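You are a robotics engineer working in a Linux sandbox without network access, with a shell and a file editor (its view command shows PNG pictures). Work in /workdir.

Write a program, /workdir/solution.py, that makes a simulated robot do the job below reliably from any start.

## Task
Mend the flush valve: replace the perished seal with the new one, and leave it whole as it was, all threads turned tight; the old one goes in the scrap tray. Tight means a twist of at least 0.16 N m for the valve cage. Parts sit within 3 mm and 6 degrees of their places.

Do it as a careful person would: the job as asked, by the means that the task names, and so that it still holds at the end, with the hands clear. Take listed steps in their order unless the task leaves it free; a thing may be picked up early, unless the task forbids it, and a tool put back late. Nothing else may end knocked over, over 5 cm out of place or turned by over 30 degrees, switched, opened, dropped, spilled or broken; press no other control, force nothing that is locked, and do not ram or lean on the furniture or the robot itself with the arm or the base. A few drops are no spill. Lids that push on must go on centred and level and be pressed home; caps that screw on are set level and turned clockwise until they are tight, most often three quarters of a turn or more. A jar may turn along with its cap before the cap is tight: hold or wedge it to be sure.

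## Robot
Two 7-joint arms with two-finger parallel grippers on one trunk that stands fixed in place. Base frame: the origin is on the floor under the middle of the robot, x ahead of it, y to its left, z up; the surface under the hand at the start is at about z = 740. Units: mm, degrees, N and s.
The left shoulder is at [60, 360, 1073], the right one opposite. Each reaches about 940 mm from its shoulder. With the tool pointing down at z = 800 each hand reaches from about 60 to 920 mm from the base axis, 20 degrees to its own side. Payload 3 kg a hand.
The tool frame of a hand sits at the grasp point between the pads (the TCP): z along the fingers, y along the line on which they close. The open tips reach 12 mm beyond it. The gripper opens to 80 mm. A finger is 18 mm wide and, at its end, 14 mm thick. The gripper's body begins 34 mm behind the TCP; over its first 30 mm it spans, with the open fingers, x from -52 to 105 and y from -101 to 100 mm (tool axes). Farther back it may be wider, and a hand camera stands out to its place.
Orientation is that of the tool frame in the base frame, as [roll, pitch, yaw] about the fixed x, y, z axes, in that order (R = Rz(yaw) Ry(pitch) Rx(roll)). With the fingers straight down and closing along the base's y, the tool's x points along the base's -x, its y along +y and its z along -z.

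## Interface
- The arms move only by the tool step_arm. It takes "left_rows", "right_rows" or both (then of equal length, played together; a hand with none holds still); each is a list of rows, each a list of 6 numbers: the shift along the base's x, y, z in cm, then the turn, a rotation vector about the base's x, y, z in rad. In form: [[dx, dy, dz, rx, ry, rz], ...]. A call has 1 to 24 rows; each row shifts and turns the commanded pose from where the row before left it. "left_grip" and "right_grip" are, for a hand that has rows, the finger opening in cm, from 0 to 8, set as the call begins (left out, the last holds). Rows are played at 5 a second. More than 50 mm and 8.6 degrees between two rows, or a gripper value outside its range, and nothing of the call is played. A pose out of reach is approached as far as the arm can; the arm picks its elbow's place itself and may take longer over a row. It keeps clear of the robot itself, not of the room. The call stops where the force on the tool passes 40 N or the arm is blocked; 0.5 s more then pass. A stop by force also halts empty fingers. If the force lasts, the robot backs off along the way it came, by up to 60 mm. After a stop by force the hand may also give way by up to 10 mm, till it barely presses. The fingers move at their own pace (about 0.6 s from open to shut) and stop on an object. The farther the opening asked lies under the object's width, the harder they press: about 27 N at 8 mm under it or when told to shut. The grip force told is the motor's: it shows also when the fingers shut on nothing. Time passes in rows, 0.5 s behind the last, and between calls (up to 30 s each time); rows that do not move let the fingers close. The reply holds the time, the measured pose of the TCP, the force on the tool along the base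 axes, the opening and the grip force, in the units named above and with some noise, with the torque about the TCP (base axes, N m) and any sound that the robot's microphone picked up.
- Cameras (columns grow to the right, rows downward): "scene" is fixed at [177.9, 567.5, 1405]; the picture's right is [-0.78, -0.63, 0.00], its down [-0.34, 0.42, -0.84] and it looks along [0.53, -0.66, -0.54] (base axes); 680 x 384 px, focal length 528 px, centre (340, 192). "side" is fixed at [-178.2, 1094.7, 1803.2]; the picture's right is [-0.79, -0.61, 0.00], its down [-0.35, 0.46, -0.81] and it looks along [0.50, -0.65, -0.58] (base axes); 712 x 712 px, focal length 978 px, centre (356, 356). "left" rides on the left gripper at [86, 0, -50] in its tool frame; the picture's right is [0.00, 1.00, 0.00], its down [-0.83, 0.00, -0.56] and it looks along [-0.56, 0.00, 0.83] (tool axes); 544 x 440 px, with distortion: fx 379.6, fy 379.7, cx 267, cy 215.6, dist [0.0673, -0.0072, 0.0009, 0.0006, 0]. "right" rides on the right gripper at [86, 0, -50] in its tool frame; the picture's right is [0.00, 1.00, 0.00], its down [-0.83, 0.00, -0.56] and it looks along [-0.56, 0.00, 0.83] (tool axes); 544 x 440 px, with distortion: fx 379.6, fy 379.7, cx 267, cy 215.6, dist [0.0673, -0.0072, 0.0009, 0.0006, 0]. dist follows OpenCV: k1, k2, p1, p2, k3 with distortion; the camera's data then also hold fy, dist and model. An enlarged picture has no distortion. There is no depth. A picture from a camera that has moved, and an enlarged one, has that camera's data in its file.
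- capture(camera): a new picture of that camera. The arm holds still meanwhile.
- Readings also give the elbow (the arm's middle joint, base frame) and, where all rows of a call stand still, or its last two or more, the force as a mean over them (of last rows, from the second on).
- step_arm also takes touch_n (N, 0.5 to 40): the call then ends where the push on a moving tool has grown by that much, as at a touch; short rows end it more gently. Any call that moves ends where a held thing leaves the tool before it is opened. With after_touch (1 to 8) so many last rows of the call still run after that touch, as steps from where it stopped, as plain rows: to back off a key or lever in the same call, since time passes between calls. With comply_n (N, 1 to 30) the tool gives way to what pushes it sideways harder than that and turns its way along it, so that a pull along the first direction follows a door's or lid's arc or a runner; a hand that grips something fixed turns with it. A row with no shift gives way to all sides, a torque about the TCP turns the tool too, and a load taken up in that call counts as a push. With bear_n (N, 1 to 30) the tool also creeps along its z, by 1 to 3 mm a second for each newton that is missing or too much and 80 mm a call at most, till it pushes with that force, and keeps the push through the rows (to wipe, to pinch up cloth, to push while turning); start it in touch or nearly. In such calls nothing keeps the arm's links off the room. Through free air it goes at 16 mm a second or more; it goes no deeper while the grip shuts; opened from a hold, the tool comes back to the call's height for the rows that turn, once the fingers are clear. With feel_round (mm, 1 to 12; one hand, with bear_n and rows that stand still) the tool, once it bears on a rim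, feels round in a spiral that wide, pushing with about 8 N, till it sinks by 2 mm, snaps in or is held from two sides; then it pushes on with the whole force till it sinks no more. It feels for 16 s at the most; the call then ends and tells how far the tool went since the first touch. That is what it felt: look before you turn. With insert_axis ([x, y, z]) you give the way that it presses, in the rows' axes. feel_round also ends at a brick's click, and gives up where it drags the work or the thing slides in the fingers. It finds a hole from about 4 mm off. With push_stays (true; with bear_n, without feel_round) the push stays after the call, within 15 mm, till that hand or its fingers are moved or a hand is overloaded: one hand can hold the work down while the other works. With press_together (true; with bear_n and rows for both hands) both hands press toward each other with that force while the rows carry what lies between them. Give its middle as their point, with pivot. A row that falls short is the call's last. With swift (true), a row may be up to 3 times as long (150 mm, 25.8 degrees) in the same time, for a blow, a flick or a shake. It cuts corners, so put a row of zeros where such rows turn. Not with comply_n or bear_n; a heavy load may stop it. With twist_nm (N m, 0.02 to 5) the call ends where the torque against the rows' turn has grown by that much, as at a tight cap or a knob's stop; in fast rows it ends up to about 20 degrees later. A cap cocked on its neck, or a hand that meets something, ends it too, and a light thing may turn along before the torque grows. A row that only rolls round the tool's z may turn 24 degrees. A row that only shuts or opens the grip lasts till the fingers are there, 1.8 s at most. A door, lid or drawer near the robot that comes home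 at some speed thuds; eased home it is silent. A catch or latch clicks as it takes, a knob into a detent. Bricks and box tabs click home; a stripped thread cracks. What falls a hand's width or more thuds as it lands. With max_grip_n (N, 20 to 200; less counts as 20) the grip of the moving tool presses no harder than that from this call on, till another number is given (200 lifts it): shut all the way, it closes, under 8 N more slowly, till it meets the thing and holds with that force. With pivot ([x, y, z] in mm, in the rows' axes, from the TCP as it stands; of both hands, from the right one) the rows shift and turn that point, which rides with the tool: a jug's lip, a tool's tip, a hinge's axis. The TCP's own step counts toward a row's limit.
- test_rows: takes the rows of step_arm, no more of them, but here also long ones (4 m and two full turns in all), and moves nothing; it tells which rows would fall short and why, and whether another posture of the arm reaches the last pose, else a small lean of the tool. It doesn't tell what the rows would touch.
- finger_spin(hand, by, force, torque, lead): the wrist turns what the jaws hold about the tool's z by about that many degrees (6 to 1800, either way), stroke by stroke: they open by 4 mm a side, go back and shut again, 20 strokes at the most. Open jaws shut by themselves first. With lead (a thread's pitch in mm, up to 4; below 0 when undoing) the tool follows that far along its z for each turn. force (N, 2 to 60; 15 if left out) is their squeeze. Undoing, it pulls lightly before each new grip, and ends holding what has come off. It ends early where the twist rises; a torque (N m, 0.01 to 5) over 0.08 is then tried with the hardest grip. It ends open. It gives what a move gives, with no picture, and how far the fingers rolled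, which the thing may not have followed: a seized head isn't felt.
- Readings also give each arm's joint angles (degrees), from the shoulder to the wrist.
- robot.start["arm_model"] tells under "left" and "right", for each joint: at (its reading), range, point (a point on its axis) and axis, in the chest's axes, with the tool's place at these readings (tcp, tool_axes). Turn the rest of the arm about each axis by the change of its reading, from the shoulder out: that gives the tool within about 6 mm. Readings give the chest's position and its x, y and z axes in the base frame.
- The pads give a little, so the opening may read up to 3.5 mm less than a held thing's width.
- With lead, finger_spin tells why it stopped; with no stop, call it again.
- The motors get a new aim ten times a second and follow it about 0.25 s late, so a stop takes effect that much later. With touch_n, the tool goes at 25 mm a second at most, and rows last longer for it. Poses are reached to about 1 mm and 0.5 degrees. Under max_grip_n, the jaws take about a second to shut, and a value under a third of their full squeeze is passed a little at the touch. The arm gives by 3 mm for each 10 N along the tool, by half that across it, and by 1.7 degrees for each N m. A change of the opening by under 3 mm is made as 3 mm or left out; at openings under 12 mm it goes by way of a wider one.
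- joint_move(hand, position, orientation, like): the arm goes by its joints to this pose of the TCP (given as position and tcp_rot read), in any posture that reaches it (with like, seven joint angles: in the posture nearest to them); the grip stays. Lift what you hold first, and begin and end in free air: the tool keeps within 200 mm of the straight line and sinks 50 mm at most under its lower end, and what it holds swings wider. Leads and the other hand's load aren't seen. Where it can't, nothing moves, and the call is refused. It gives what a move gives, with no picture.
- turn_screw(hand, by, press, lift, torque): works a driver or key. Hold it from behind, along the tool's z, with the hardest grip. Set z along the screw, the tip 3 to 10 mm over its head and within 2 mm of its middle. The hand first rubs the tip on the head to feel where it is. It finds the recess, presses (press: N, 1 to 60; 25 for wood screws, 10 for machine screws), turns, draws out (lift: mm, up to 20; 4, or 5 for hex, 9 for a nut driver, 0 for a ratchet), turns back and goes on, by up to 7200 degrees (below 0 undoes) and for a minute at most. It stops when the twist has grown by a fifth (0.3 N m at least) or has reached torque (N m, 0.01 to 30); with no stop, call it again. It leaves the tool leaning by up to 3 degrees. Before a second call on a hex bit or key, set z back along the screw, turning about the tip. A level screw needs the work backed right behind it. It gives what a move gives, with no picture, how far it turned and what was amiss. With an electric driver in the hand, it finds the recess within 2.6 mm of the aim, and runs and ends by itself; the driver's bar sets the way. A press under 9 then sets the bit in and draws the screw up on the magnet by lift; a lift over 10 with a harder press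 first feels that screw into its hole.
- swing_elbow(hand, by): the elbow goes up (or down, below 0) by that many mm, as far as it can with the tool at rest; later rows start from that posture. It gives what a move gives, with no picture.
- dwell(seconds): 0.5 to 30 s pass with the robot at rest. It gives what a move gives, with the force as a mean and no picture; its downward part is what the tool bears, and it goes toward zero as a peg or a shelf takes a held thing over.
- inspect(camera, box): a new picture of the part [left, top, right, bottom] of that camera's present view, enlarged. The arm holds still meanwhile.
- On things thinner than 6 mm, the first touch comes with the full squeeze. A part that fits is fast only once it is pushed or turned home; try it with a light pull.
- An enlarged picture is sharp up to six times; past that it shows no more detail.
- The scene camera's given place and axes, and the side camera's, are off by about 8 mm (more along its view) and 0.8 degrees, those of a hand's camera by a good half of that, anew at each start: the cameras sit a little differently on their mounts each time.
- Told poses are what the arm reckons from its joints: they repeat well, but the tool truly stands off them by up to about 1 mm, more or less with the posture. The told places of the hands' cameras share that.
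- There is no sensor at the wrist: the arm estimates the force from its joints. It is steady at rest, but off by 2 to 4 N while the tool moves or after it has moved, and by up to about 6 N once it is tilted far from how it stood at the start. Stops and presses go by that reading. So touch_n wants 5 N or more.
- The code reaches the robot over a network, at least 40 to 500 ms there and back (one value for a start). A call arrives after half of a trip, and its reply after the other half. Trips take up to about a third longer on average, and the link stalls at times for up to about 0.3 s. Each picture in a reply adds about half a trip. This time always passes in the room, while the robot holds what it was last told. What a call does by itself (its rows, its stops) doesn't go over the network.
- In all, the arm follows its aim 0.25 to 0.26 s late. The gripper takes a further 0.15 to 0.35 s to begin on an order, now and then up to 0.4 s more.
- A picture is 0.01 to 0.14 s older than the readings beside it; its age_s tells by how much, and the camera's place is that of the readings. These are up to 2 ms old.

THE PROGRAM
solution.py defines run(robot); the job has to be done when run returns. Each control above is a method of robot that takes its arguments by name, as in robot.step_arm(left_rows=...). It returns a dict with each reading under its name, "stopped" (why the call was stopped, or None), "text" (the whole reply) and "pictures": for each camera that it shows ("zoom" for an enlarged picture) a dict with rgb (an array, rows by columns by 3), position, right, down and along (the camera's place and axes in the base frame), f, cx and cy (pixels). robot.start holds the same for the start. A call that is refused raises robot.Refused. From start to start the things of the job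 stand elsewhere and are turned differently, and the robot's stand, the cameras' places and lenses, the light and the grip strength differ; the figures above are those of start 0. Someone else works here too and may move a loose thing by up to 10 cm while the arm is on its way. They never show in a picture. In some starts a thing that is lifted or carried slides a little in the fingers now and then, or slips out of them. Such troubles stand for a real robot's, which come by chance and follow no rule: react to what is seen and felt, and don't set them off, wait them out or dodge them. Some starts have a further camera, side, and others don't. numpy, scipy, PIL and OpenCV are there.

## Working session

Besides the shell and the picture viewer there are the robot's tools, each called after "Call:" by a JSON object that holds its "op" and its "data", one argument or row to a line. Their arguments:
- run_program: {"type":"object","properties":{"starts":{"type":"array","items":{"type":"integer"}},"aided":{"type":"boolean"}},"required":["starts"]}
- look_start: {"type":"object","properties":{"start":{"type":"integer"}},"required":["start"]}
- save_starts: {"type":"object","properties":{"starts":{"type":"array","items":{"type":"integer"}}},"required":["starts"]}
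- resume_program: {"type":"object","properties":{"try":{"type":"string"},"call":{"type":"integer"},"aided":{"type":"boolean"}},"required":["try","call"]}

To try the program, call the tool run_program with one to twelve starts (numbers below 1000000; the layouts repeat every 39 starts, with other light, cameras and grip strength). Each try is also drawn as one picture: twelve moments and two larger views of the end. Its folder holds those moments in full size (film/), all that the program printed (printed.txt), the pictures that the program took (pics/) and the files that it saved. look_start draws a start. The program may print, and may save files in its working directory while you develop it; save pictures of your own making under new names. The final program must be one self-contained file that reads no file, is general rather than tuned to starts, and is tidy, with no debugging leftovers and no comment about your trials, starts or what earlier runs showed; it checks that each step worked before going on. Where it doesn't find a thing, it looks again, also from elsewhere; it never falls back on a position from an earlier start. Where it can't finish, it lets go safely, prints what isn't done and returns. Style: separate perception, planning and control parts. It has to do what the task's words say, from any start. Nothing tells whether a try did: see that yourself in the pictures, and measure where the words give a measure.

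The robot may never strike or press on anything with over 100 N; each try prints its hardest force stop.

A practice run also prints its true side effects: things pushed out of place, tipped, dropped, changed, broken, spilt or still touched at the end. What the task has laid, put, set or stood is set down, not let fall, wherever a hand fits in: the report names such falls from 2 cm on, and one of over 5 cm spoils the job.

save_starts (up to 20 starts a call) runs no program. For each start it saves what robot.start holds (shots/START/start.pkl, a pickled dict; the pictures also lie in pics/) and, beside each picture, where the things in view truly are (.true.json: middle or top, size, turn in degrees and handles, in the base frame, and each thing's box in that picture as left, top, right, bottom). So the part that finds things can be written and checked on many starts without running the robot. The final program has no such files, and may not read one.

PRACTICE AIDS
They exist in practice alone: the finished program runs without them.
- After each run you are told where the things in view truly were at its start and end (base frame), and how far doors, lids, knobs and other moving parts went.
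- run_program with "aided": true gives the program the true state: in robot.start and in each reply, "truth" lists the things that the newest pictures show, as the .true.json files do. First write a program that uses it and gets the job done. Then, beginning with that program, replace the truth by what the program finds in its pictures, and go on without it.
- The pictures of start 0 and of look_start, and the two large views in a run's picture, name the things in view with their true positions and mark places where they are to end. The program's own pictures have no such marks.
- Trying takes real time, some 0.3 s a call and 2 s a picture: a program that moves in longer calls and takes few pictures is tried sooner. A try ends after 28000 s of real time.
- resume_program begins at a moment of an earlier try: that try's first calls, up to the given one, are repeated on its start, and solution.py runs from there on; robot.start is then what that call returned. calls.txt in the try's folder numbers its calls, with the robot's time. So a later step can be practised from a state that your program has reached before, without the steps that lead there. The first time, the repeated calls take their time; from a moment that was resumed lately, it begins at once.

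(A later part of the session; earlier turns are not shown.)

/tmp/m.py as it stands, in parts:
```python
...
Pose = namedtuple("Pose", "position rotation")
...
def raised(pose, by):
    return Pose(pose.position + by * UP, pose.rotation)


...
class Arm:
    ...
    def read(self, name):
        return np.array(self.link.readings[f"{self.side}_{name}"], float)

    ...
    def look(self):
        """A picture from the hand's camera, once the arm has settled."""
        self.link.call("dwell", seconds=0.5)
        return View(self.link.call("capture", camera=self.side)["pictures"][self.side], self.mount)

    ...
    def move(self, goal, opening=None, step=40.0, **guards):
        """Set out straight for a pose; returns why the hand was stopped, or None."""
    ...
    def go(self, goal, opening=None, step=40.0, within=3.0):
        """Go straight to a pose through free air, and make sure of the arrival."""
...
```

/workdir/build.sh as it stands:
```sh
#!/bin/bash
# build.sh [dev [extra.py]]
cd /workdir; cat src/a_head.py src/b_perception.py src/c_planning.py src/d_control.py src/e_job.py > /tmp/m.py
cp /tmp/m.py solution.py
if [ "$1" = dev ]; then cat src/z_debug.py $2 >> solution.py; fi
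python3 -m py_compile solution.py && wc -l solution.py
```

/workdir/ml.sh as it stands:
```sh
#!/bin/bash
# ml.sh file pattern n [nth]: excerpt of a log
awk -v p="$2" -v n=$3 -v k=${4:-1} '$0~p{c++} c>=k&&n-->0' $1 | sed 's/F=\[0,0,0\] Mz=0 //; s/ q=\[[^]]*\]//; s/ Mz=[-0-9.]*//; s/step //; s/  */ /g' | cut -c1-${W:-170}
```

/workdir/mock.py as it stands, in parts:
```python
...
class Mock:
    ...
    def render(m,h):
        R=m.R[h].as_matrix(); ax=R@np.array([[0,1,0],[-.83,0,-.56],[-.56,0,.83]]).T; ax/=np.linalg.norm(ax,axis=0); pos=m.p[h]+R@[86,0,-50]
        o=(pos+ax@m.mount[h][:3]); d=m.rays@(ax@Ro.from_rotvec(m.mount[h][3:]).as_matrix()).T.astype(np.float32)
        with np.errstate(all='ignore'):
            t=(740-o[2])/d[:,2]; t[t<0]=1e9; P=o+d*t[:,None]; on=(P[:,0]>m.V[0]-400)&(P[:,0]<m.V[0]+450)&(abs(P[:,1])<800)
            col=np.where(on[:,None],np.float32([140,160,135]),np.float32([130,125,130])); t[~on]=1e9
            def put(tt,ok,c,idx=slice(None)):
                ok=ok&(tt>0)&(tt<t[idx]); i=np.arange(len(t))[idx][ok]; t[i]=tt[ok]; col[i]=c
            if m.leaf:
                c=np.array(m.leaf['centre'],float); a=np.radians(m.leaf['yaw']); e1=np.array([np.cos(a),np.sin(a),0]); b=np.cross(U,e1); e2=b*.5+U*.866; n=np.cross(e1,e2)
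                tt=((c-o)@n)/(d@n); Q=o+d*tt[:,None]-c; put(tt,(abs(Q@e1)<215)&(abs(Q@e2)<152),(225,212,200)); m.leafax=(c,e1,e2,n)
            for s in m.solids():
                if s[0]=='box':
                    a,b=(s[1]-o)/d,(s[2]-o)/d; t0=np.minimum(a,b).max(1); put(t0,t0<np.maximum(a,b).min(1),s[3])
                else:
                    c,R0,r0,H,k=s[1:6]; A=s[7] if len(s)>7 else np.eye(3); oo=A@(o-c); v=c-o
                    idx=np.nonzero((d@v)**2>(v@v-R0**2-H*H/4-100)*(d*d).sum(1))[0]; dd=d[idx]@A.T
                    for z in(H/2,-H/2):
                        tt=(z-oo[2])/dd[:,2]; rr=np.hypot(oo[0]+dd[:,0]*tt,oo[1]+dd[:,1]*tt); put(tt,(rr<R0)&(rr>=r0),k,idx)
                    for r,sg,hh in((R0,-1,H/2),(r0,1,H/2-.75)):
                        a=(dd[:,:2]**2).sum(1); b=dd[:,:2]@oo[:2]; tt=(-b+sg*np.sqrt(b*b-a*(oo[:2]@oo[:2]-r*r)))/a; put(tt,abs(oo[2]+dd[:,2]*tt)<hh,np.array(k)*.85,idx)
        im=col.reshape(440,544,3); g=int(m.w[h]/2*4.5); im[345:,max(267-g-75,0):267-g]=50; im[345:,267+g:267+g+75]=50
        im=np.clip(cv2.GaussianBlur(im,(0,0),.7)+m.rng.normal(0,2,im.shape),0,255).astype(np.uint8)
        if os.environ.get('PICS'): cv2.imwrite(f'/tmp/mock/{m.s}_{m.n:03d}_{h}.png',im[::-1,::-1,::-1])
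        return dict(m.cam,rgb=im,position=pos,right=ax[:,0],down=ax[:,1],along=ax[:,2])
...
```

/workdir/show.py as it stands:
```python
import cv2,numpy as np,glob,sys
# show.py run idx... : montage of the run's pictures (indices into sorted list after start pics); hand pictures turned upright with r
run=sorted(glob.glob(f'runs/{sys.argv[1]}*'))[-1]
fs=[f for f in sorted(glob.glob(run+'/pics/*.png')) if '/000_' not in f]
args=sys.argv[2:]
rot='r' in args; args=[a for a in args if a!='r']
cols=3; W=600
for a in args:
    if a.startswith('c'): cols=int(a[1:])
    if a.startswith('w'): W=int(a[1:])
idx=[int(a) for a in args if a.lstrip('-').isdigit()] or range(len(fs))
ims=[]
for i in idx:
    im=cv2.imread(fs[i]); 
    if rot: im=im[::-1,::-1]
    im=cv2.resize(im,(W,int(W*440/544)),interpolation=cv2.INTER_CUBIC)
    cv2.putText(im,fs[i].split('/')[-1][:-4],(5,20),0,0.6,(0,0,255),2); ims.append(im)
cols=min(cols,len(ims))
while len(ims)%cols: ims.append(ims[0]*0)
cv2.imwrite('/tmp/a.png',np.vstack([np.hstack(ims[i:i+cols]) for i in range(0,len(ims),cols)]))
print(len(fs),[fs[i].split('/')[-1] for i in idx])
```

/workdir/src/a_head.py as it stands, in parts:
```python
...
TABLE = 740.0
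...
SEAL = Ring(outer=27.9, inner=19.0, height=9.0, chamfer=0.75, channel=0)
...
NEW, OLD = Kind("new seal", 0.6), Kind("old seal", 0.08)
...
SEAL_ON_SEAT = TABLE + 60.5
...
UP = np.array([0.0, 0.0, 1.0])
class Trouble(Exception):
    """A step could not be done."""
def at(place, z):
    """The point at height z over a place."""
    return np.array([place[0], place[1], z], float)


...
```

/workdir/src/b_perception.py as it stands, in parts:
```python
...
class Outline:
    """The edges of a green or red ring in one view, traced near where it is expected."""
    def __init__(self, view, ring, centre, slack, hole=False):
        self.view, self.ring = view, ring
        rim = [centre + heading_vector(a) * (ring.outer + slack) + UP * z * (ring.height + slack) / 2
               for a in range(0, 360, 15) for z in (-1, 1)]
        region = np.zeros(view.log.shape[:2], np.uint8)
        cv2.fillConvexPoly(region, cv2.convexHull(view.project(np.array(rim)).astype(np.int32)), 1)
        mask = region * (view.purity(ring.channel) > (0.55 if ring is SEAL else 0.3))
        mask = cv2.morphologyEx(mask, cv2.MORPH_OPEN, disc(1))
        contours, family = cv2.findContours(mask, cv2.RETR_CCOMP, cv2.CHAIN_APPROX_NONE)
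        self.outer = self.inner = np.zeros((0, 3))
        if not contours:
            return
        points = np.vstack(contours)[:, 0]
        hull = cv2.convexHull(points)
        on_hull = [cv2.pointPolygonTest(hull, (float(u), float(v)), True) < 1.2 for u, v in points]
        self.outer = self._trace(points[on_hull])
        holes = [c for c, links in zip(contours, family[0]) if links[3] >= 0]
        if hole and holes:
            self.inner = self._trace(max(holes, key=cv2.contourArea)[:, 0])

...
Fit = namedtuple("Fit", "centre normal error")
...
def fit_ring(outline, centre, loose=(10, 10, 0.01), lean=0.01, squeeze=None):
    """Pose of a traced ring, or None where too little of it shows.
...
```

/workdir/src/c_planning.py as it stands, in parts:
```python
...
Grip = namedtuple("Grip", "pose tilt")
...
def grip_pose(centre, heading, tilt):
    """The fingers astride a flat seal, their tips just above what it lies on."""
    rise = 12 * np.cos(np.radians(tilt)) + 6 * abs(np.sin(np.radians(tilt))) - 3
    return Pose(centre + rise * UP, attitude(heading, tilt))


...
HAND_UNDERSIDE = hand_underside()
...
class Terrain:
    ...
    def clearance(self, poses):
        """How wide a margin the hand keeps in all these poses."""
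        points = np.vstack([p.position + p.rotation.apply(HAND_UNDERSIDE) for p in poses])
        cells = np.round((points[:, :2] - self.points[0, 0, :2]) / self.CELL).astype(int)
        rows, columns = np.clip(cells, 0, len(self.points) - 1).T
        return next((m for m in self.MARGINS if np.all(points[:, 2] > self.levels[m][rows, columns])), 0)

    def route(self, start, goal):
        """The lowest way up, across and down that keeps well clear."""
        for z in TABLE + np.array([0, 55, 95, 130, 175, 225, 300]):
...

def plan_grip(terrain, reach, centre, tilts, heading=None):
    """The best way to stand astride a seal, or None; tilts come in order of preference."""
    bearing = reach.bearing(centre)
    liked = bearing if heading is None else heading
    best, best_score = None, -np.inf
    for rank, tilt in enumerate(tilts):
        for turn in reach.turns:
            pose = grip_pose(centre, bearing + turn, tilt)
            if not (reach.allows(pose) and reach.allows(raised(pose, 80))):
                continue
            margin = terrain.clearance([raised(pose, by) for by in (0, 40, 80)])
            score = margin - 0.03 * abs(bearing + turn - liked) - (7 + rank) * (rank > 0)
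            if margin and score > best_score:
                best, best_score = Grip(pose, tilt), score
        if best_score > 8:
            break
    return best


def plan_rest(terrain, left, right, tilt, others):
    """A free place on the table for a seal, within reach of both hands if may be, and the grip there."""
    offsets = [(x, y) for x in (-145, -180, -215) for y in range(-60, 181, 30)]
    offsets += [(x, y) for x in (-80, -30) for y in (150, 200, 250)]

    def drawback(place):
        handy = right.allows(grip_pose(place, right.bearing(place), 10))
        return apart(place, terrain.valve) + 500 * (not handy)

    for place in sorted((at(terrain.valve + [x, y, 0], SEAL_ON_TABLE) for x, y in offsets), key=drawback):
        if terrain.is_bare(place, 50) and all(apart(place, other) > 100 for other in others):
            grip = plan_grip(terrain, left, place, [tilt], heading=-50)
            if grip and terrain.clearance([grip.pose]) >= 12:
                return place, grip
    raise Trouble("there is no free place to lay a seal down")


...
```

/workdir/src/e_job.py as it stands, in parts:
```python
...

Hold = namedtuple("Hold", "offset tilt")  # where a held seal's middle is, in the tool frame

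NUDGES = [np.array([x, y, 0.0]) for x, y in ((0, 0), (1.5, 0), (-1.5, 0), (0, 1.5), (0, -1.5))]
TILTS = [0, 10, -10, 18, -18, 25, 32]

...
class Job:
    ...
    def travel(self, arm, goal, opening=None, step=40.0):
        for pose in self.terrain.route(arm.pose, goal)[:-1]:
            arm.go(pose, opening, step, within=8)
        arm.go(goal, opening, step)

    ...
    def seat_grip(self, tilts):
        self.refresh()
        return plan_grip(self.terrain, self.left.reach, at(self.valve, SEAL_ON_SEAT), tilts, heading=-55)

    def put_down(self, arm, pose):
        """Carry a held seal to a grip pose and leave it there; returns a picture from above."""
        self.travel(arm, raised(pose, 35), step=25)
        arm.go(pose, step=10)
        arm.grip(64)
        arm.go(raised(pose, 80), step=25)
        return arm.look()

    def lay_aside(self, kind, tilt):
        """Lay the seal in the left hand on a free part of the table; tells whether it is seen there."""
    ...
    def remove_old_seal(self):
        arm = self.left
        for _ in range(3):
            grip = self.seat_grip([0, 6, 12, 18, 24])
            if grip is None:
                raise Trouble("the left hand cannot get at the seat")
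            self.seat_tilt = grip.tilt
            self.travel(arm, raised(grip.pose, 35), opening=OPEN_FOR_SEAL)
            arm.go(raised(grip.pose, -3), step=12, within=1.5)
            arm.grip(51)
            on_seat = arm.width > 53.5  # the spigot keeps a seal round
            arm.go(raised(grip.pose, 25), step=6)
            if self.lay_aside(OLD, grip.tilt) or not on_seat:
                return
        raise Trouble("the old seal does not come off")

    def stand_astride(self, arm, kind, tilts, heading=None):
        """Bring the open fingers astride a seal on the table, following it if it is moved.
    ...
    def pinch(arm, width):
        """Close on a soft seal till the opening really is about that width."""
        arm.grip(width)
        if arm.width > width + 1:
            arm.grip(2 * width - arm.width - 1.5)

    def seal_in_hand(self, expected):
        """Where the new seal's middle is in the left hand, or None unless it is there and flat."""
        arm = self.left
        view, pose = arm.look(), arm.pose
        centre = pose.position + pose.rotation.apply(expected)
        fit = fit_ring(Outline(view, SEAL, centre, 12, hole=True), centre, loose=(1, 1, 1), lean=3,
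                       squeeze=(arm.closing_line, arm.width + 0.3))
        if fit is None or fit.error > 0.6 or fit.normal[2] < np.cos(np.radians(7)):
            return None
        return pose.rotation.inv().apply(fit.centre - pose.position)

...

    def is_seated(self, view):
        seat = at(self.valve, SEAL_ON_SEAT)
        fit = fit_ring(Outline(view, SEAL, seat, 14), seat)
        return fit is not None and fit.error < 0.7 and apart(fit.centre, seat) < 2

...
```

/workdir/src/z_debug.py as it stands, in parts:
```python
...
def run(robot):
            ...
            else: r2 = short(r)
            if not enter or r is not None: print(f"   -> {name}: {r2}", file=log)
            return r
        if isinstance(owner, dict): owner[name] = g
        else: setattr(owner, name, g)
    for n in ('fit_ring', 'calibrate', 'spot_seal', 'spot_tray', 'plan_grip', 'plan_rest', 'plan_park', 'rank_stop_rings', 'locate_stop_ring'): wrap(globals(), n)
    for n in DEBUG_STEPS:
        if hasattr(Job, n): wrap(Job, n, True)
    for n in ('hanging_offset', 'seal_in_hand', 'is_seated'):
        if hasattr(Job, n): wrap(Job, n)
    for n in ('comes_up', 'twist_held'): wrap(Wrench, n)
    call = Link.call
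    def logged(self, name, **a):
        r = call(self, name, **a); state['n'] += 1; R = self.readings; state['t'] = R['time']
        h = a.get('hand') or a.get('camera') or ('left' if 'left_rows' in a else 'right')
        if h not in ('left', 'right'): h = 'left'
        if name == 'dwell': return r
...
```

View /tmp/a.png

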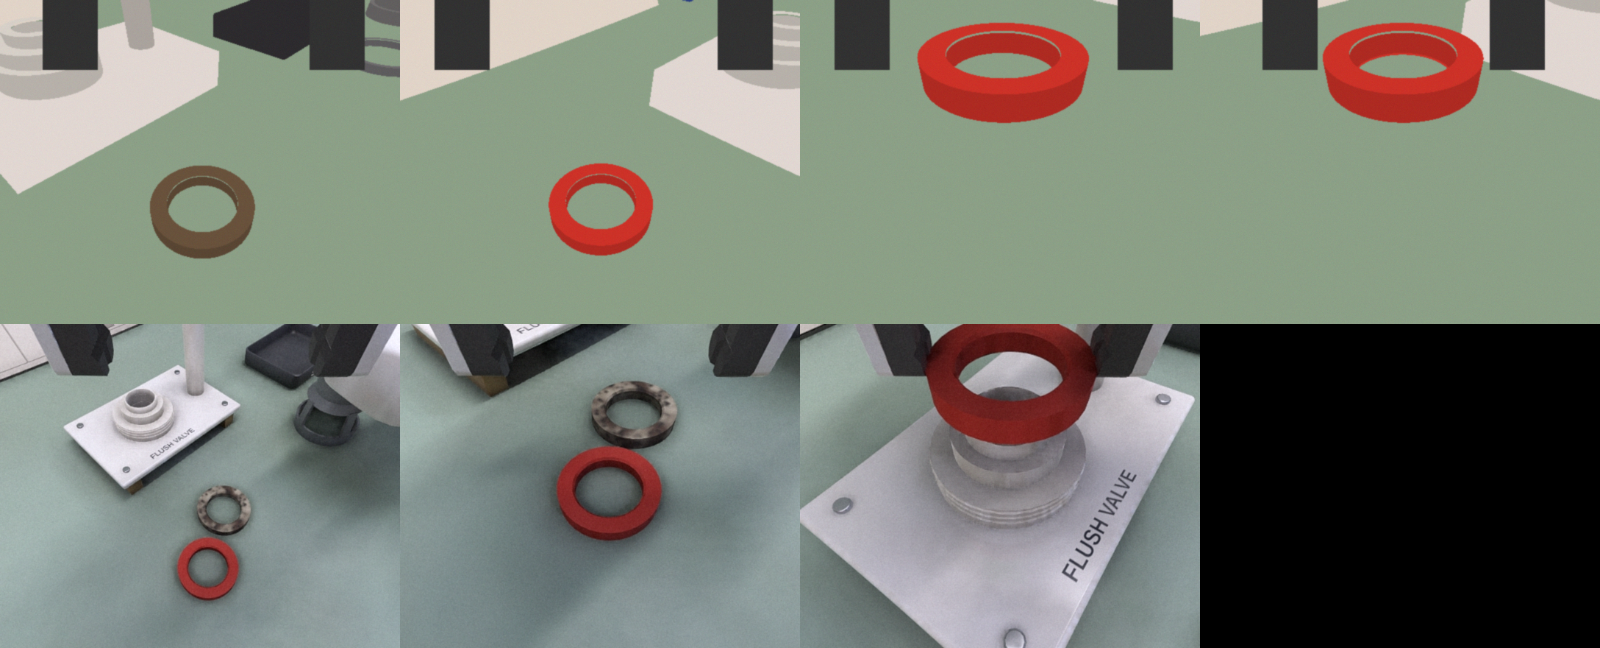

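```bash
cd /workdir && python3 - <<'E'
p='/workdir/src/e_job.py'; s=open(p).read()
a=s.index("    def seal_in_hand"); b=s.index("    def is_seated")
s=s[:a]+'''    def see_held_seal(self, offset):
        """The fit of the new seal near an offset in the left hand, in the tool frame, or None."""
        arm = self.left
        view, pose = arm.look(), arm.pose
        centre = pose.position + pose.rotation.apply(offset)
        fit = fit_ring(Outline(view, SEAL, centre, 12, hole=True), centre, loose=(0.5, 0.5, 2), lean=3,
                       squeeze=(arm.closing_line, arm.width + 0.3))
        if fit is None or fit.error > 1.2:
            return None
        return Fit(*pose.rotation.inv().apply([fit.centre - pose.position, fit.normal]), fit.error)

    def held_offset(self, hold):
        """Where the held seal's middle is now, or None if it has gone, turned or slid far."""
        now = self.see_held_seal(hold.offset)
        if now is None or now.normal @ hold.seen.normal < np.cos(np.radians(5)):
            return None
        slide = (now.centre - hold.seen.centre) * [1, 0, 1]
        return hold.offset + slide if np.linalg.norm(slide) < 4 else None

    def fetch_new_seal(self, width):
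        """Pick the new seal up so that it can go on the seat; returns the hold, or None to try again."""
        arm = self.left
        stance = self.stand_astride(arm, NEW, [self.seat_tilt] + TILTS, heading=-45)
        if stance is None:
            raise Trouble("the left hand cannot get at the new seal")
        grip, centre = stance
        pose = arm.pose
        offset = pose.rotation.inv().apply(centre - pose.position) * [1, 0, 1]
        self.pinch(arm, width)
        hold = Hold(offset, grip.tilt, self.see_held_seal(offset))
        arm.go(raised(arm.pose, 35), step=8, within=6)
        if hold.seen is None or self.held_offset(hold) is None:
            self.put_down(arm, raised(pose, 2))
            self.lying[NEW] = centre
            return None
        if self.seat_grip([grip.tilt]) is None:
            self.lay_aside(NEW, grip.tilt)
            return None
        return hold

    def lower_on_seat(self, hold):
        """Bring the held seal down over the spigot; tells whether it went on."""
        arm = self.left
        seat = at(self.valve, SEAL_ON_SEAT)
        rotation = self.seat_grip([hold.tilt]).pose.rotation
        self.travel(arm, Pose(seat + 24 * UP - rotation.apply(hold.offset), rotation), step=25)
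        for nudge in NUDGES:
            offset = self.held_offset(hold)
            if offset is None:
                return False
            down = Pose(seat + nudge - rotation.apply(offset), rotation)
            arm.go(raised(down, 11), step=6, within=0.5)
            squeezed = arm.width
            for _ in range(3):
                arm.move(down, step=2, touch_n=6)
                if arm.pose.position[2] - down.position[2] < 7.5:
                    break
            if arm.width > max(squeezed + 1, 54):  # the spigot has pressed the seal round again
                return True
            arm.go(raised(down, 24), step=6)
        return False

'''+s[b:]
s=s.replace('''Hold = namedtuple("Hold", "offset tilt")  # where a held seal's middle is, in the tool frame''','''# A held seal: its middle in the tool frame, the hand's tilt, and how it looked when it was gripped.
Hold = namedtuple("Hold", "offset tilt seen")''')
open(p,'w').write(s)
s=open('mock.py').read().replace("put(tt,(rr<R0)&(rr>=r0),k,idx)","put(tt,(rr<R0)&(rr>=r0+.5*(r0>0)),k,idx)").replace("(r0,1,H/2-.75)","(r0,1,H/2-.5)")
open('mock.py','w').write(s)
E
sed -i "s/'seal_in_hand', /'held_offset', /" src/z_debug.py; ./build.sh dev;  export OMP_NUM_THREADS=1 OPENBLAS_NUM_THREADS=1; time python3 mock.py 13 7 18 26 29 33 24 34 9 1
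```

```text
1376 solution.py
13 OK 197c 345s  
7 OK 196c 341s  
18 OK 198c 348s  
26 OK 198c 345s  
29 FAIL 283c 441s The seals could not be swapped: the new seal was not found.
Not done: replace the seal. 
33 OK 198c 345s  
24 OK 198c 343s  
34 OK 197c 345s  
9 OK 198c 343s  
1 OK 198c 345s  
real	1m41.876s
user	3m10.707s
sys	0m7.830s
```

```bash
cd /workdir && ./ml.sh /tmp/mock/29/log.txt "== fetch_new" 22
```

```text
== fetch_new_seal (call 96, t=165.7)
== stand_astride (call 96, t=165.7)
 -> plan_grip: G[845.24 100.25 754.91]h-58t25
[97] 167.9 l n7 g69.0 p=[845.2,100.2,834.9] h=-58.3 tl=25.0 w=69.0/0 
[99] 168.7 capt l n0 p=[845.2,100.2,834.9] h=-58.3 tl=25.0 w=69.0/0 
 -> spot_seal: [845.04 102.65 744.5 ]
 -> fit_ring: F[847.13 99.81 744.36]lean0.0e0.11
 -> calibrate: [-0.99 0.22 -0.6 ][-0.06 0.02 -0.05] [759.99 -20. 874.14]x5 [847.17 99.75 744.33]x1
[100] 170.7 l n6 p=[847.2,99.8,754.9] h=-58.3 tl=25.0 w=69.0/0 
[102] 171.5 capt l n0 p=[847.2,99.8,754.9] h=-58.3 tl=25.0 w=69.0/0 
 -> fit_ring: F[846.96 100.05 744.63]lean0.0e43.06
[103] 172.9 l n3 p=[845.2,100.2,834.9] h=-58.3 tl=25.0 w=69.0/0 
== search (call 103, t=172.9)
[104] 174.9 l n6 p=[845.2,100.2,1040.0] h=-58.3 tl=25.0 w=69.0/0 
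[105] 177.1 l n7 p=[723.9,140.4,1060.0] h=-18.3 tl=5.0 w=69.0/0 
[107] 177.9 capt l n0 p=[723.9,140.4,1060.0] h=-18.3 tl=5.0 w=69.0/0 
 -> spot_seal: [845.49 100.5 744.5 ]
 -> fit_ring: F[847.37 99.89 744.21]lean0.0e0.31
 -> search: True
 -> plan_grip: G[845.49 100.5 754.91]h-58t25
[108] 180.1 l n7 g69.0 p=[845.4,100.5,834.9] h=-58.3 tl=25.0 w=69.0/0 
[110] 180.9 capt l n0 p=[845.4,100.5,834.9] h=-58.3 tl=25.0 w=69.0/0 
```

```bash
cd /workdir && python3 - <<'E'
p='/workdir/src/c_planning.py'; s=open(p).read()
a=s.index("def plan_grip"); b=s.index("def plan_rest")
s=s[:a]+'''def plan_grip(terrain, reach, centre, tilts, heading=None):
    """The best way to stand astride a seal, or None; the first of the tilts is preferred."""
    bearing = reach.bearing(centre)
    liked = bearing if heading is None else heading
    choices = sorted((0.03 * abs(bearing + turn - liked) + (tilt != tilts[0]) * (3 + 0.25 * abs(tilt)), turn, tilt)
                     for tilt in tilts for turn in reach.turns)
    best, least = None, np.inf
    for cost, turn, tilt in choices:
        if cost >= least:
            break
        poses = [raised(grip_pose(centre, bearing + turn, tilt), by) for by in (0, 40, 80)]
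        margin = all(map(reach.allows, poses)) and terrain.clearance(poses)
        if margin and cost + 45 / margin - 2.8 < least:
            best, least = Grip(poses[0], tilt), cost + 45 / margin - 2.8
    return best


'''+s[b:]
s=s.replace('''        rows, columns = np.clip(cells, 0, len(self.points) - 1).T
        return next((m for m in self.MARGINS if np.all(points[:, 2] > self.levels[m][rows, columns])), 0)
''','''        rows, columns = np.clip(cells, 0, len(self.points) - 1).T
        over_table = points[np.tile(HAND_UNDERSIDE[:, 2] < 0, len(poses)), 2].min() - TABLE  # finger tips aside
        return next((m for m in self.MARGINS
                     if over_table > m / 2 and np.all(points[:, 2] > self.levels[m][rows, columns])), 0)
''')
open(p,'w').write(s)
p='/workdir/src/b_perception.py'; s=open(p).read()
s=s.replace('''        holes = [c for c, links in zip(contours, family[0]) if links[3] >= 0]
''','''        holes = [c for c, links in zip(contours, family[0])
                 if links[3] >= 0 and cv2.contourArea(c) > 0.05 * cv2.contourArea(hull)]
''')
open(p,'w').write(s)
p='/workdir/src/e_job.py'; s=open(p).read()
s=s.replace("TILTS = [0, 10, -10, 18, -18, 25, 32]","TILTS = [0, 10, -10, 18, -18, -28, -38]").replace("if self.seat_grip([grip.tilt]) is None:","if abs(grip.tilt) > 20 or self.seat_grip([grip.tilt]) is None:").replace("[0, 6, 12, 18, 24]","[0, 6, 12, 18]")
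open(p,'w').write(s)
E
./build.sh dev;  export OMP_NUM_THREADS=1 OPENBLAS_NUM_THREADS=1; time python3 mock.py 29 21 23 7 5 22 25 35 31 30 17 27 | cut -c1-300; for s in 29 21 23 7 5 22 25; do echo $s $(grep -E "plan_(rest|park)|-> stand_as" /tmp/mock/$s/log.txt | sed 's/ -> [a-z_]*://; s/\.[0-9]*//g; s/  */ /g'); done
```

```text
1377 solution.py
29 OK 196c 341s  
21 OK 202c 352s  
23 OK 200c 348s  
7 OK 196c 341s  
5 OK 196c 342s  
22 OK 198c 346s  
25 OK 198c 345s  
35 OK 198c 346s  
31 OK 198c 344s  
30 OK 198c 344s  
17 OK 197c 346s  
27 OK 197c 343s  
29 ([ 609 -290 740 ],-15) ([614 -20 744 ],G[614 -20 754]h-49t6) (G[845 100 754]h-43t18,[847 99 744]) (G[613 -19 753 ]h32t0,[614 -20 744 ])
21 ([ 510 -140 740],-15) ([515 130 744],G[515 130 753]h-52t0) (G[749 131 753 ]h-173t0,[749 130 744 ]) (G[514 130 753 ]h47t0,[514 129 744 ])
23 ([ 500 -190 740 ],-15) ([465 9 744 ],G[465 9 753 ]h-86t0) (G[742 -88 754]h-73t18,[743 -89 744]) (G[465 10 753 ]h42t0,[463 8 744 ])
7 ([ 609 -339 740 ],-15) ([614 -69 744 ],G[614 -69 754]h-48t12) (G[768 97 754]h-45t12,[770 96 744]) (G[613 -68 753 ]h28t0,[614 -70 744 ])
5 ([ 610 -290 740 ],-15) ([615 -20 744 ],G[615 -20 754]h-49t6) (G[768 204 754]h-47t6,[769 203 744]) (G[614 -19 753 ]h32t0,[613 -20 744 ])
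22 ([ 460 -190 740 ],-15) ([465 79 744 ],G[465 79 753 ]h-50t0) (G[625 336 753 ]h-47t0,[627 335 744]) (G[464 80 753 ]h47t0,[464 79 744 ])
25 ([ 509 -290 740 ],-15) ([514 -20 744 ],G[514 -20 753 ]h-50t0) (G[691 196 753 ]h-45t0,[694 195 744]) (G[514 -19 753 ]h37t0,[514 -21 744 ])
real	2m1.996s
user	3m48.224s
sys	0m10.135s
```

Call:
{"op": "run_program", "data": {
  "starts": [39,46,51,52,57,60,62,68],
  "aided": true
}}

```text
start 39: the program ran to its end; ended at 170 s after 88 calls; force stops 0; side effects: none; picture: runs/018_start39/film.png
truly, at the start (base frame, mm): new seal middle [538.0, 46.0, 744.0], turned 26.0 degrees; lift tube middle [710.0, -20.0, 856.0], turned -90.0 degrees; stop ring middle [710.0, -20.0, 874.0], turned -90.0 degrees; flush button middle [710.0, -20.0, 916.0], turned -90.0 degrees; valve cage middle [710.0, -20.0, 819.0], turned -90.0 degrees; perished seal middle [710.0, -20.0, 800.0], turned -90.0 degrees; scrap tray top [685.0, -290.0, 744.0], turned -90.0 degrees; scrap tray middle [685.0, -290.0, 752.0], turned -90.0 degrees
truly, at the end (base frame, mm): new seal middle [538.0, 46.0, 744.0], turned 26.0 degrees; lift tube middle [710.0, -20.0, 856.0], turned -86.0 degrees; stop ring middle [710.0, -20.0, 880.0], turned 121.0 degrees; flush button middle [710.0, -20.0, 916.0], turned -83.0 degrees; valve cage middle [710.0, -20.0, 825.0], turned 120.0 degrees; perished seal middle [710.0, -20.0, 800.0], turned -90.0 degrees; scrap tray top [685.0, -290.0, 744.0], turned -90.0 degrees; scrap tray middle [685.0, -290.0, 752.0], turned -90.0 degrees; leaflet middle [1039.0, 16.0, 873.0], turned -91.0 degrees
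Stopped: the cage did not come up with the tube.
Not done: replace the seal; lay the old seal in the scrap tray; put the valve together, tight.

start 46: the program ran to its end; ended at 178 s after 89 calls; force stops 0; side effects: none; picture: runs/018_start46/film.png
truly, at the start (base frame, mm): new seal middle [770.0, 97.0, 744.0], turned 94.0 degrees; lift tube middle [760.0, -70.0, 856.0], turned -90.0 degrees; stop ring middle [760.0, -70.0, 874.0], turned -90.0 degrees; flush button middle [760.0, -70.0, 916.0], turned -90.0 degrees; valve cage middle [760.0, -70.0, 819.0], turned -90.0 degrees; perished seal middle [760.0, -70.0, 800.0], turned -90.0 degrees; scrap tray top [735.0, -340.0, 744.0], turned -90.0 degrees
truly, at the end (base frame, mm): new seal middle [770.0, 97.0, 744.0], turned 94.0 degrees; lift tube middle [761.0, -70.0, 856.0], turned -90.0 degrees; stop ring middle [760.0, -70.0, 880.0], turned 117.0 degrees; flush button middle [760.0, -70.0, 916.0], turned -90.0 degrees; valve cage middle [760.0, -70.0, 825.0], turned 118.0 degrees; perished seal middle [760.0, -70.0, 800.0], turned -90.0 degrees; scrap tray top [735.0, -340.0, 744.0], turned -90.0 degrees; scrap tray middle [735.0, -340.0, 752.0], turned -90.0 degrees; leaflet middle [1047.0, -20.0, 873.0], turned -87.0 degrees
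Stopped: the cage did not come up with the tube.
Not done: replace the seal; lay the old seal in the scrap tray; put the valve together, tight.

start 51: the program ran to its end; ended at 169 s after 86 calls; force stops 0; side effects: none; picture: runs/018_start51/film.png
truly, at the start (base frame, mm): new seal middle [818.0, 306.0, 744.0], turned 74.0 degrees; lift tube middle [810.0, 130.0, 856.0], turned -90.0 degrees; stop ring middle [810.0, 130.0, 874.0], turned -90.0 degrees; flush button middle [810.0, 130.0, 916.0], turned -90.0 degrees; valve cage middle [810.0, 130.0, 819.0], turned -90.0 degrees; perished seal middle [810.0, 130.0, 800.0], turned -90.0 degrees; scrap tray top [785.0, -140.0, 744.0], turned -90.0 degrees; scrap tray middle [785.0, -140.0, 752.0], turned -90.0 degrees
truly, at the end (base frame, mm): new seal middle [818.0, 306.0, 744.0], turned 74.0 degrees; lift tube middle [809.0, 130.0, 856.0], turned -90.0 degrees; stop ring middle [810.0, 130.0, 880.0], turned 119.0 degrees; flush button middle [810.0, 130.0, 916.0], turned -90.0 degrees; valve cage middle [810.0, 130.0, 825.0], turned 118.0 degrees; perished seal middle [810.0, 130.0, 800.0], turned -90.0 degrees; scrap tray top [785.0, -140.0, 744.0], turned -90.0 degrees; leaflet middle [1021.0, 110.0, 873.0], turned -89.0 degrees; scrap tray middle [785.0, -140.0, 752.0], turned -90.0 degrees
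Stopped: the cage did not come up with the tube.
Not done: replace the seal; lay the old seal in the scrap tray; put the valve together, tight.

start 52: the program ran to its end; ended at 200 s after 88 calls; force stops 0; side effects: none; picture: runs/018_start52/film.png
truly, at the start (base frame, mm): new seal middle [608.0, 23.0, 744.0], turned -54.0 degrees; lift tube middle [760.0, 80.0, 856.0], turned -90.0 degrees; stop ring middle [760.0, 80.0, 874.0], turned -90.0 degrees; flush button middle [760.0, 80.0, 916.0], turned -90.0 degrees; valve cage middle [760.0, 80.0, 819.0], turned -90.0 degrees; perished seal middle [760.0, 80.0, 800.0], turned -90.0 degrees; scrap tray top [735.0, -190.0, 744.0], turned -90.0 degrees
truly, at the end (base frame, mm): new seal middle [608.0, 23.0, 744.0], turned -54.0 degrees; lift tube middle [760.0, 79.0, 856.0], turned -90.0 degrees; stop ring middle [760.0, 80.0, 880.0], turned 117.0 degrees; flush button middle [760.0, 79.0, 916.0], turned -90.0 degrees; valve cage middle [760.0, 80.0, 825.0], turned 117.0 degrees; perished seal middle [760.0, 80.0, 800.0], turned -90.0 degrees; scrap tray top [735.0, -190.0, 744.0], turned -90.0 degrees; scrap tray middle [735.0, -190.0, 752.0], turned -90.0 degrees; leaflet middle [1068.0, 161.0, 873.0], turned -92.0 degrees
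Stopped: the cage did not come up with the tube.
Not done: replace the seal; lay the old seal in the scrap tray; put the valve together, tight.

start 57: the program ran to its end; ended at 166 s after 90 calls; force stops 0; side effects: none; picture: runs/018_start57/film.png
truly, at the start (base frame, mm): new seal middle [487.0, 0.0, 744.0], turned -53.0 degrees; lift tube middle [660.0, 30.0, 856.0], turned -90.0 degrees; stop ring middle [660.0, 30.0, 874.0], turned -90.0 degrees; flush button middle [660.0, 30.0, 916.0], turned -90.0 degrees; valve cage middle [660.0, 30.0, 819.0], turned -90.0 degrees; perished seal middle [660.0, 30.0, 800.0], turned -90.0 degrees; scrap tray top [635.0, -240.0, 744.0], turned -90.0 degrees; leaflet middle [866.0, 43.0, 873.0], turned -74.0 degrees; scrap tray middle [635.0, -240.0, 752.0], turned -90.0 degrees
truly, at the end (base frame, mm): new seal middle [487.0, 0.0, 744.0], turned -53.0 degrees; lift tube middle [661.0, 29.0, 856.0], turned -89.0 degrees; stop ring middle [661.0, 29.0, 880.0], turned 115.0 degrees; flush button middle [661.0, 29.0, 916.0], turned -90.0 degrees; valve cage middle [660.0, 30.0, 825.0], turned 115.0 degrees; perished seal middle [660.0, 30.0, 800.0], turned -90.0 degrees; scrap tray top [635.0, -240.0, 744.0], turned -90.0 degrees; leaflet middle [866.0, 43.0, 873.0], turned -74.0 degrees; scrap tray middle [635.0, -240.0, 752.0], turned -90.0 degrees
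Stopped: the cage did not come up with the tube.
Not done: replace the seal; lay the old seal in the scrap tray; put the valve together, tight.

start 60: the program ran to its end; ended at 326 s after 214 calls; force stops 1, the hardest at 50 N; side effects: none; picture: runs/018_start60/film.png
truly, at the start (base frame, mm): new seal middle [750.0, 131.0, 744.0], turned 101.0 degrees; lift tube middle [660.0, 130.0, 856.0], turned -90.0 degrees; stop ring middle [660.0, 130.0, 874.0], turned -90.0 degrees; flush button middle [660.0, 130.0, 916.0], turned -90.0 degrees; valve cage middle [660.0, 130.0, 819.0], turned -90.0 degrees; perished seal middle [660.0, 130.0, 800.0], turned -90.0 degrees; scrap tray top [635.0, -140.0, 744.0], turned -90.0 degrees; scrap tray middle [635.0, -140.0, 752.0], turned -90.0 degrees; tool box lid middle [1004.0, -320.0, 907.0], turned to -0.0 degrees (shut 0.0, open 105.0)
truly, at the end (base frame, mm): new seal middle [516.0, 249.0, 744.0], turned -133.0 degrees; lift tube middle [660.0, 130.0, 854.0], turned -89.0 degrees; float middle [659.0, 131.0, 825.0], turned -87.0 degrees; stop ring middle [660.0, 130.0, 880.0], turned 112.0 degrees; flush button middle [660.0, 131.0, 914.0], turned -48.0 degrees; valve cage middle [660.0, 130.0, 825.0], turned 127.0 degrees; perished seal middle [515.0, 130.0, 744.0], turned -86.0 degrees; scrap tray top [635.0, -140.0, 744.0], turned -90.0 degrees; scrap tray middle [635.0, -140.0, 752.0], turned -90.0 degrees; leaflet middle [953.0, 150.0, 873.0], turned -88.0 degrees
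truly, parts that move: tool box lid turns from 0 (shut) to 105 (open) degrees: -0 at the start, -0 to -0 on the way, -0 at the end
The seals could not be swapped: the left arm was stopped: stopped in row 1 (left hand): the force on the tool passed its limit at 50 N (the readings are from after the stop); the commanded pose is now the measured one.
Stopped: the stack does not go back on the valve.
Not done: replace the seal; lay the old seal in the scrap tray; put the valve together, tight.

start 62: the program ran to its end; ended at 151 s after 75 calls; force stops 0; side effects: none; picture: runs/018_start62/film.png
truly, at the start (base frame, mm): new seal middle [743.0, -89.0, 744.0], turned 0.0 degrees; lift tube middle [610.0, -20.0, 856.0], turned -90.0 degrees; stop ring middle [610.0, -20.0, 874.0], turned -90.0 degrees; flush button middle [610.0, -20.0, 916.0], turned -90.0 degrees; valve cage middle [610.0, -20.0, 819.0], turned -90.0 degrees; perished seal middle [610.0, -20.0, 800.0], turned -90.0 degrees; scrap tray top [585.0, -290.0, 744.0], turned -90.0 degrees; scrap tray middle [585.0, -290.0, 752.0], turned -90.0 degrees
truly, at the end (base frame, mm): new seal middle [743.0, -89.0, 744.0], turned 0.0 degrees; lift tube middle [610.0, -20.0, 856.0], turned -90.0 degrees; stop ring middle [610.0, -20.0, 880.0], turned 114.0 degrees; flush button middle [610.0, -20.0, 916.0], turned -90.0 degrees; valve cage middle [610.0, -20.0, 825.0], turned 115.0 degrees; perished seal middle [610.0, -20.0, 800.0], turned -90.0 degrees; scrap tray top [585.0, -290.0, 744.0], turned -90.0 degrees; scrap tray middle [585.0, -290.0, 752.0], turned -90.0 degrees; leaflet middle [921.0, 65.0, 873.0], turned -93.0 degrees
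Stopped: joint_move was refused: it found no way there; nothing moved.
Not done: replace the seal; lay the old seal in the scrap tray; put the valve together, tight.

start 68: the program ran to its end; ended at 159 s after 86 calls; force stops 0; side effects: none; picture: runs/018_start68/film.png
truly, at the start (base frame, mm): new seal middle [847.0, 100.0, 744.0], turned 92.0 degrees; lift tube middle [760.0, -20.0, 856.0], turned -90.0 degrees; stop ring middle [760.0, -20.0, 874.0], turned -90.0 degrees; flush button middle [760.0, -20.0, 916.0], turned -90.0 degrees; valve cage middle [760.0, -20.0, 819.0], turned -90.0 degrees; perished seal middle [760.0, -20.0, 800.0], turned -90.0 degrees; scrap tray top [735.0, -290.0, 744.0], turned -90.0 degrees
truly, at the end (base frame, mm): new seal middle [847.0, 100.0, 744.0], turned 92.0 degrees; lift tube middle [760.0, -20.0, 856.0], turned -89.0 degrees; stop ring middle [760.0, -20.0, 880.0], turned 117.0 degrees; flush button middle [760.0, -19.0, 916.0], turned -91.0 degrees; valve cage middle [760.0, -20.0, 825.0], turned 121.0 degrees; perished seal middle [760.0, -20.0, 800.0], turned -90.0 degrees; scrap tray top [735.0, -290.0, 744.0], turned -90.0 degrees; scrap tray middle [735.0, -290.0, 752.0], turned -90.0 degrees; leaflet middle [1074.0, 23.0, 873.0], turned -77.0 degrees
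Stopped: the cage did not come up with the tube.
Not done: replace the seal; lay the old seal in the scrap tray; put the valve together, tight.
```

```bash
cd /workdir; W=260 ./ml.sh runs/018_start39/log.txt "== lift_stack" 42; for s in 46 51 52 57 68 60; do grep -B3 -- "-> hanging" runs/018_start$s/log.txt | head -4 | grep -E "fit_ring|capt" | cut -c1-90| tr '\n' ' '; grep -o "storing[^ ]*" runs/018_start$s/log.txt | tail -3 | tr '\n' ' '; echo; done; python3 show.py 018_start39 r 7 9 10 c3 w520
```

```text
== lift_stack (call 66, t=135.1)
[67] 136.8 l n5 g80.0 p=[650.1,145.0,1021.4] h=-69.9 tl=24.8 F=[2.5,1.0,-0.6] w=77.9/0.0 
[69] 138.0 capt l n0 p=[650.0,144.5,1021.2] h=-69.9 tl=24.9 F=[2.2,0.3,-0.6] w=77.9/0.1 
 -> fit_ring: F[709.55 -21.06 880.52]lean0.0e0.41
 -> locate_stop_ring: [709.55 -21.06 880.52]
[70] 140.5 r n4 p=[471.2,-239.9,1099.3] h=14.9 tl=10.0 F=[0.6,-0.4,0.2] w=80.2/0.0 
[72] 141.7 capt r n0 p=[471.2,-239.9,1099.2] h=14.9 tl=10.0 F=[0.5,-0.5,0.2] w=80.2/0.1 
 -> plan_park: ([ 559.96 -290.72 740. ],-15.00)
[73] 146.0 join r n0 p=[560.1,-20.9,1049.6] h=179.7 tl=90.1 F=[-2.0,-3.3,0.7] w=80.2/0.1 
[74] 147.8 r n6 g60.0 p=[620.0,-20.6,904.1] h=-179.9 tl=90.1 F=[-3.3,-3.5,1.5] w=60.0/0.1 
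[76] 148.9 capt r n0 p=[619.9,-20.9,904.3] h=-179.9 tl=90.0 F=[-3.3,-3.7,1.1] w=60.0/0.1 
 -> fit_ring: F[713.1 -26.55 879.7 ]lean0.0e0.53
 -> fit_ring: F[710.77 -14.45 883.8 ]lean0.0e0.21
 -> calibrate: [5.91 2.85 2.1 ][ 0.09 0.07 -0.28] [710.65 -20.65 880.82]x2
[77] 152.2 r n7 p=[710.6,-19.6,904.8] h=-180.0 tl=90.0 F=[-2.9,-2.3,1.4] w=60.0/0.1 
[78] 153.1 r n1 p=[709.4,-20.6,903.5] h=-179.9 tl=90.0 F=[-2.6,-2.5,2.3] w=60.0/0.1 
[79] 154.0 r n1 p=[709.4,-20.6,903.6] h=-179.9 tl=90.0 F=[-2.4,-2.6,2.1] w=60.0/0.0 
[80] 155.4 r n1 g0.0 p=[709.9,-20.7,903.6] h=-179.9 tl=90.0 F=[-2.5,-2.0,1.6] w=23.9/20.8 liftube[710,-20,857]y-90t0 flubutt[710,-20,917]y-90t0 perseal[710,-20,801]y-90t0
[81] 159.3 r n16 p=[709.7,-20.6,966.4] h=-179.9 tl=90.0 F=[-2.6,-3.5,-0.2] w=23.9/20.3 liftube[710,-20,919]y-90t0 storing[710,-21,922]y115t1 flubutt[710,-20,979]y-90t0 valcage[710,-20,867]y115t1 perseal[710,-20,800]y-90t0
[83] 160.4 capt l n0 p=[650.1,144.9,1021.4] h=-69.9 tl=24.9 F=[1.6,1.5,-0.8] w=77.9/0.0 
 -> fit_ring: F[708.97 -21.06 923.16]lean0.0e12.13
 -> locate_stop_ring: None
 -> hanging_offset: None
[84] 161.5 l n1 g80.0 p=[650.1,144.9,1021.4] h=-69.9 tl=24.9 F=[1.5,1.5,-0.7] w=77.9/0.1 
[85] 165.2 r n24 p=[710.4,-20.5,903.4] h=-179.8 tl=90.0 F=[-1.7,-3.5,2.0] w=23.9/20.9 stopped in row 15 (right hand): the force on the tool changed by as much as was asked; the commanded pose now liftube[709,-20,857]y-85t0 storing[709,-20,880]y122t0 flubutt[71
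[86] 166.4 r n1 g37.9 p=[709.6,-20.4,903.5] h=-179.8 tl=89.7 F=[-2.1,-3.1,3.2] w=38.0/0.1 liftube[710,-20,856]y-86t0 storing[710,-20,880]y121t0 flubutt[710,-20,916]y-83t0 perseal[710,-20,800]y-90t0
[87] 168.1 r n5 p=[619.6,-21.7,904.3] h=-179.8 tl=89.7 F=[-2.7,-3.5,2.0] w=38.0/0.1 
[88] 169.5 r n4 p=[620.2,-21.4,1039.7] h=-179.8 tl=89.6 F=[-2.5,-1.4,1.0] w=38.0/0.1 
[84] 167.7 capt l n0 p=[699.3,94.2,1020.3] h=-70.1 tl=24.8 F=[-0.9,-0.7,0.2] Mz=0.02 w=77.    -> fit_ring: F[759.7  -70.73 922.77]lean0.0e3.70 storing[760,-71,922]y117t1 storing[761,-71,922]y117t1 storing[760,-70,880]y117t0 
[81] 158.3 capt l n0 p=[750.0,294.6,1021.0] h=-69.5 tl=25.0 F=[0.8,0.1,0.7] Mz=0.15 w=78.0    -> fit_ring: F[809.25 129.09 921.16]lean0.0e9.53 storing[809,130,922]y119t1 storing[811,130,880]y119t0 storing[810,130,880]y119t0 
[83] 188.0 capt l n0 p=[699.5,244.7,1020.7] h=-70.0 tl=25.1 F=[0.2,0.7,0.5] Mz=0.08 w=78.0    -> fit_ring: F[759.05  79.12 922.55]lean0.0e5.74 storing[760,80,880]y117t0 storing[760,80,922]y117t0 storing[760,80,880]y117t0 
[85] 156.8 capt l n0 p=[599.6,195.4,1020.7] h=-70.3 tl=25.1 F=[0.2,-0.5,0.7] Mz=-0.05 w=77    -> fit_ring: F[658.97  29.8  924.16]lean0.0e8.53 storing[660,31,924]y115t0 storing[661,30,880]y114t0 storing[661,29,880]y115t0 
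[81] 150.3 capt l n0 p=[701.0,144.8,1020.5] h=-70.1 tl=24.9 F=[0.4,0.4,-0.8] Mz=0.0 w=77.7    -> fit_ring: F[757.42 -20.52 921.12]lean0.0e10.64 storing[760,-20,880]y113t0 storing[759,-20,922]y114t1 storing[760,-20,880]y117t0 
[83] 154.4 capt l n0 p=[600.6,294.1,1020.4] h=-69.8 tl=25.0 F=[-0.8,0.0,-0.5] Mz=-0.16 w=7    -> fit_ring: F[658.94 128.82 921.81]lean0.0e1.41 storing[661,126,915]y118t1 storing[659,129,880]y112t0 storing[660,130,880]y112t0 
11 ['090_left.png', '098_right.png', '106_left.png']
```

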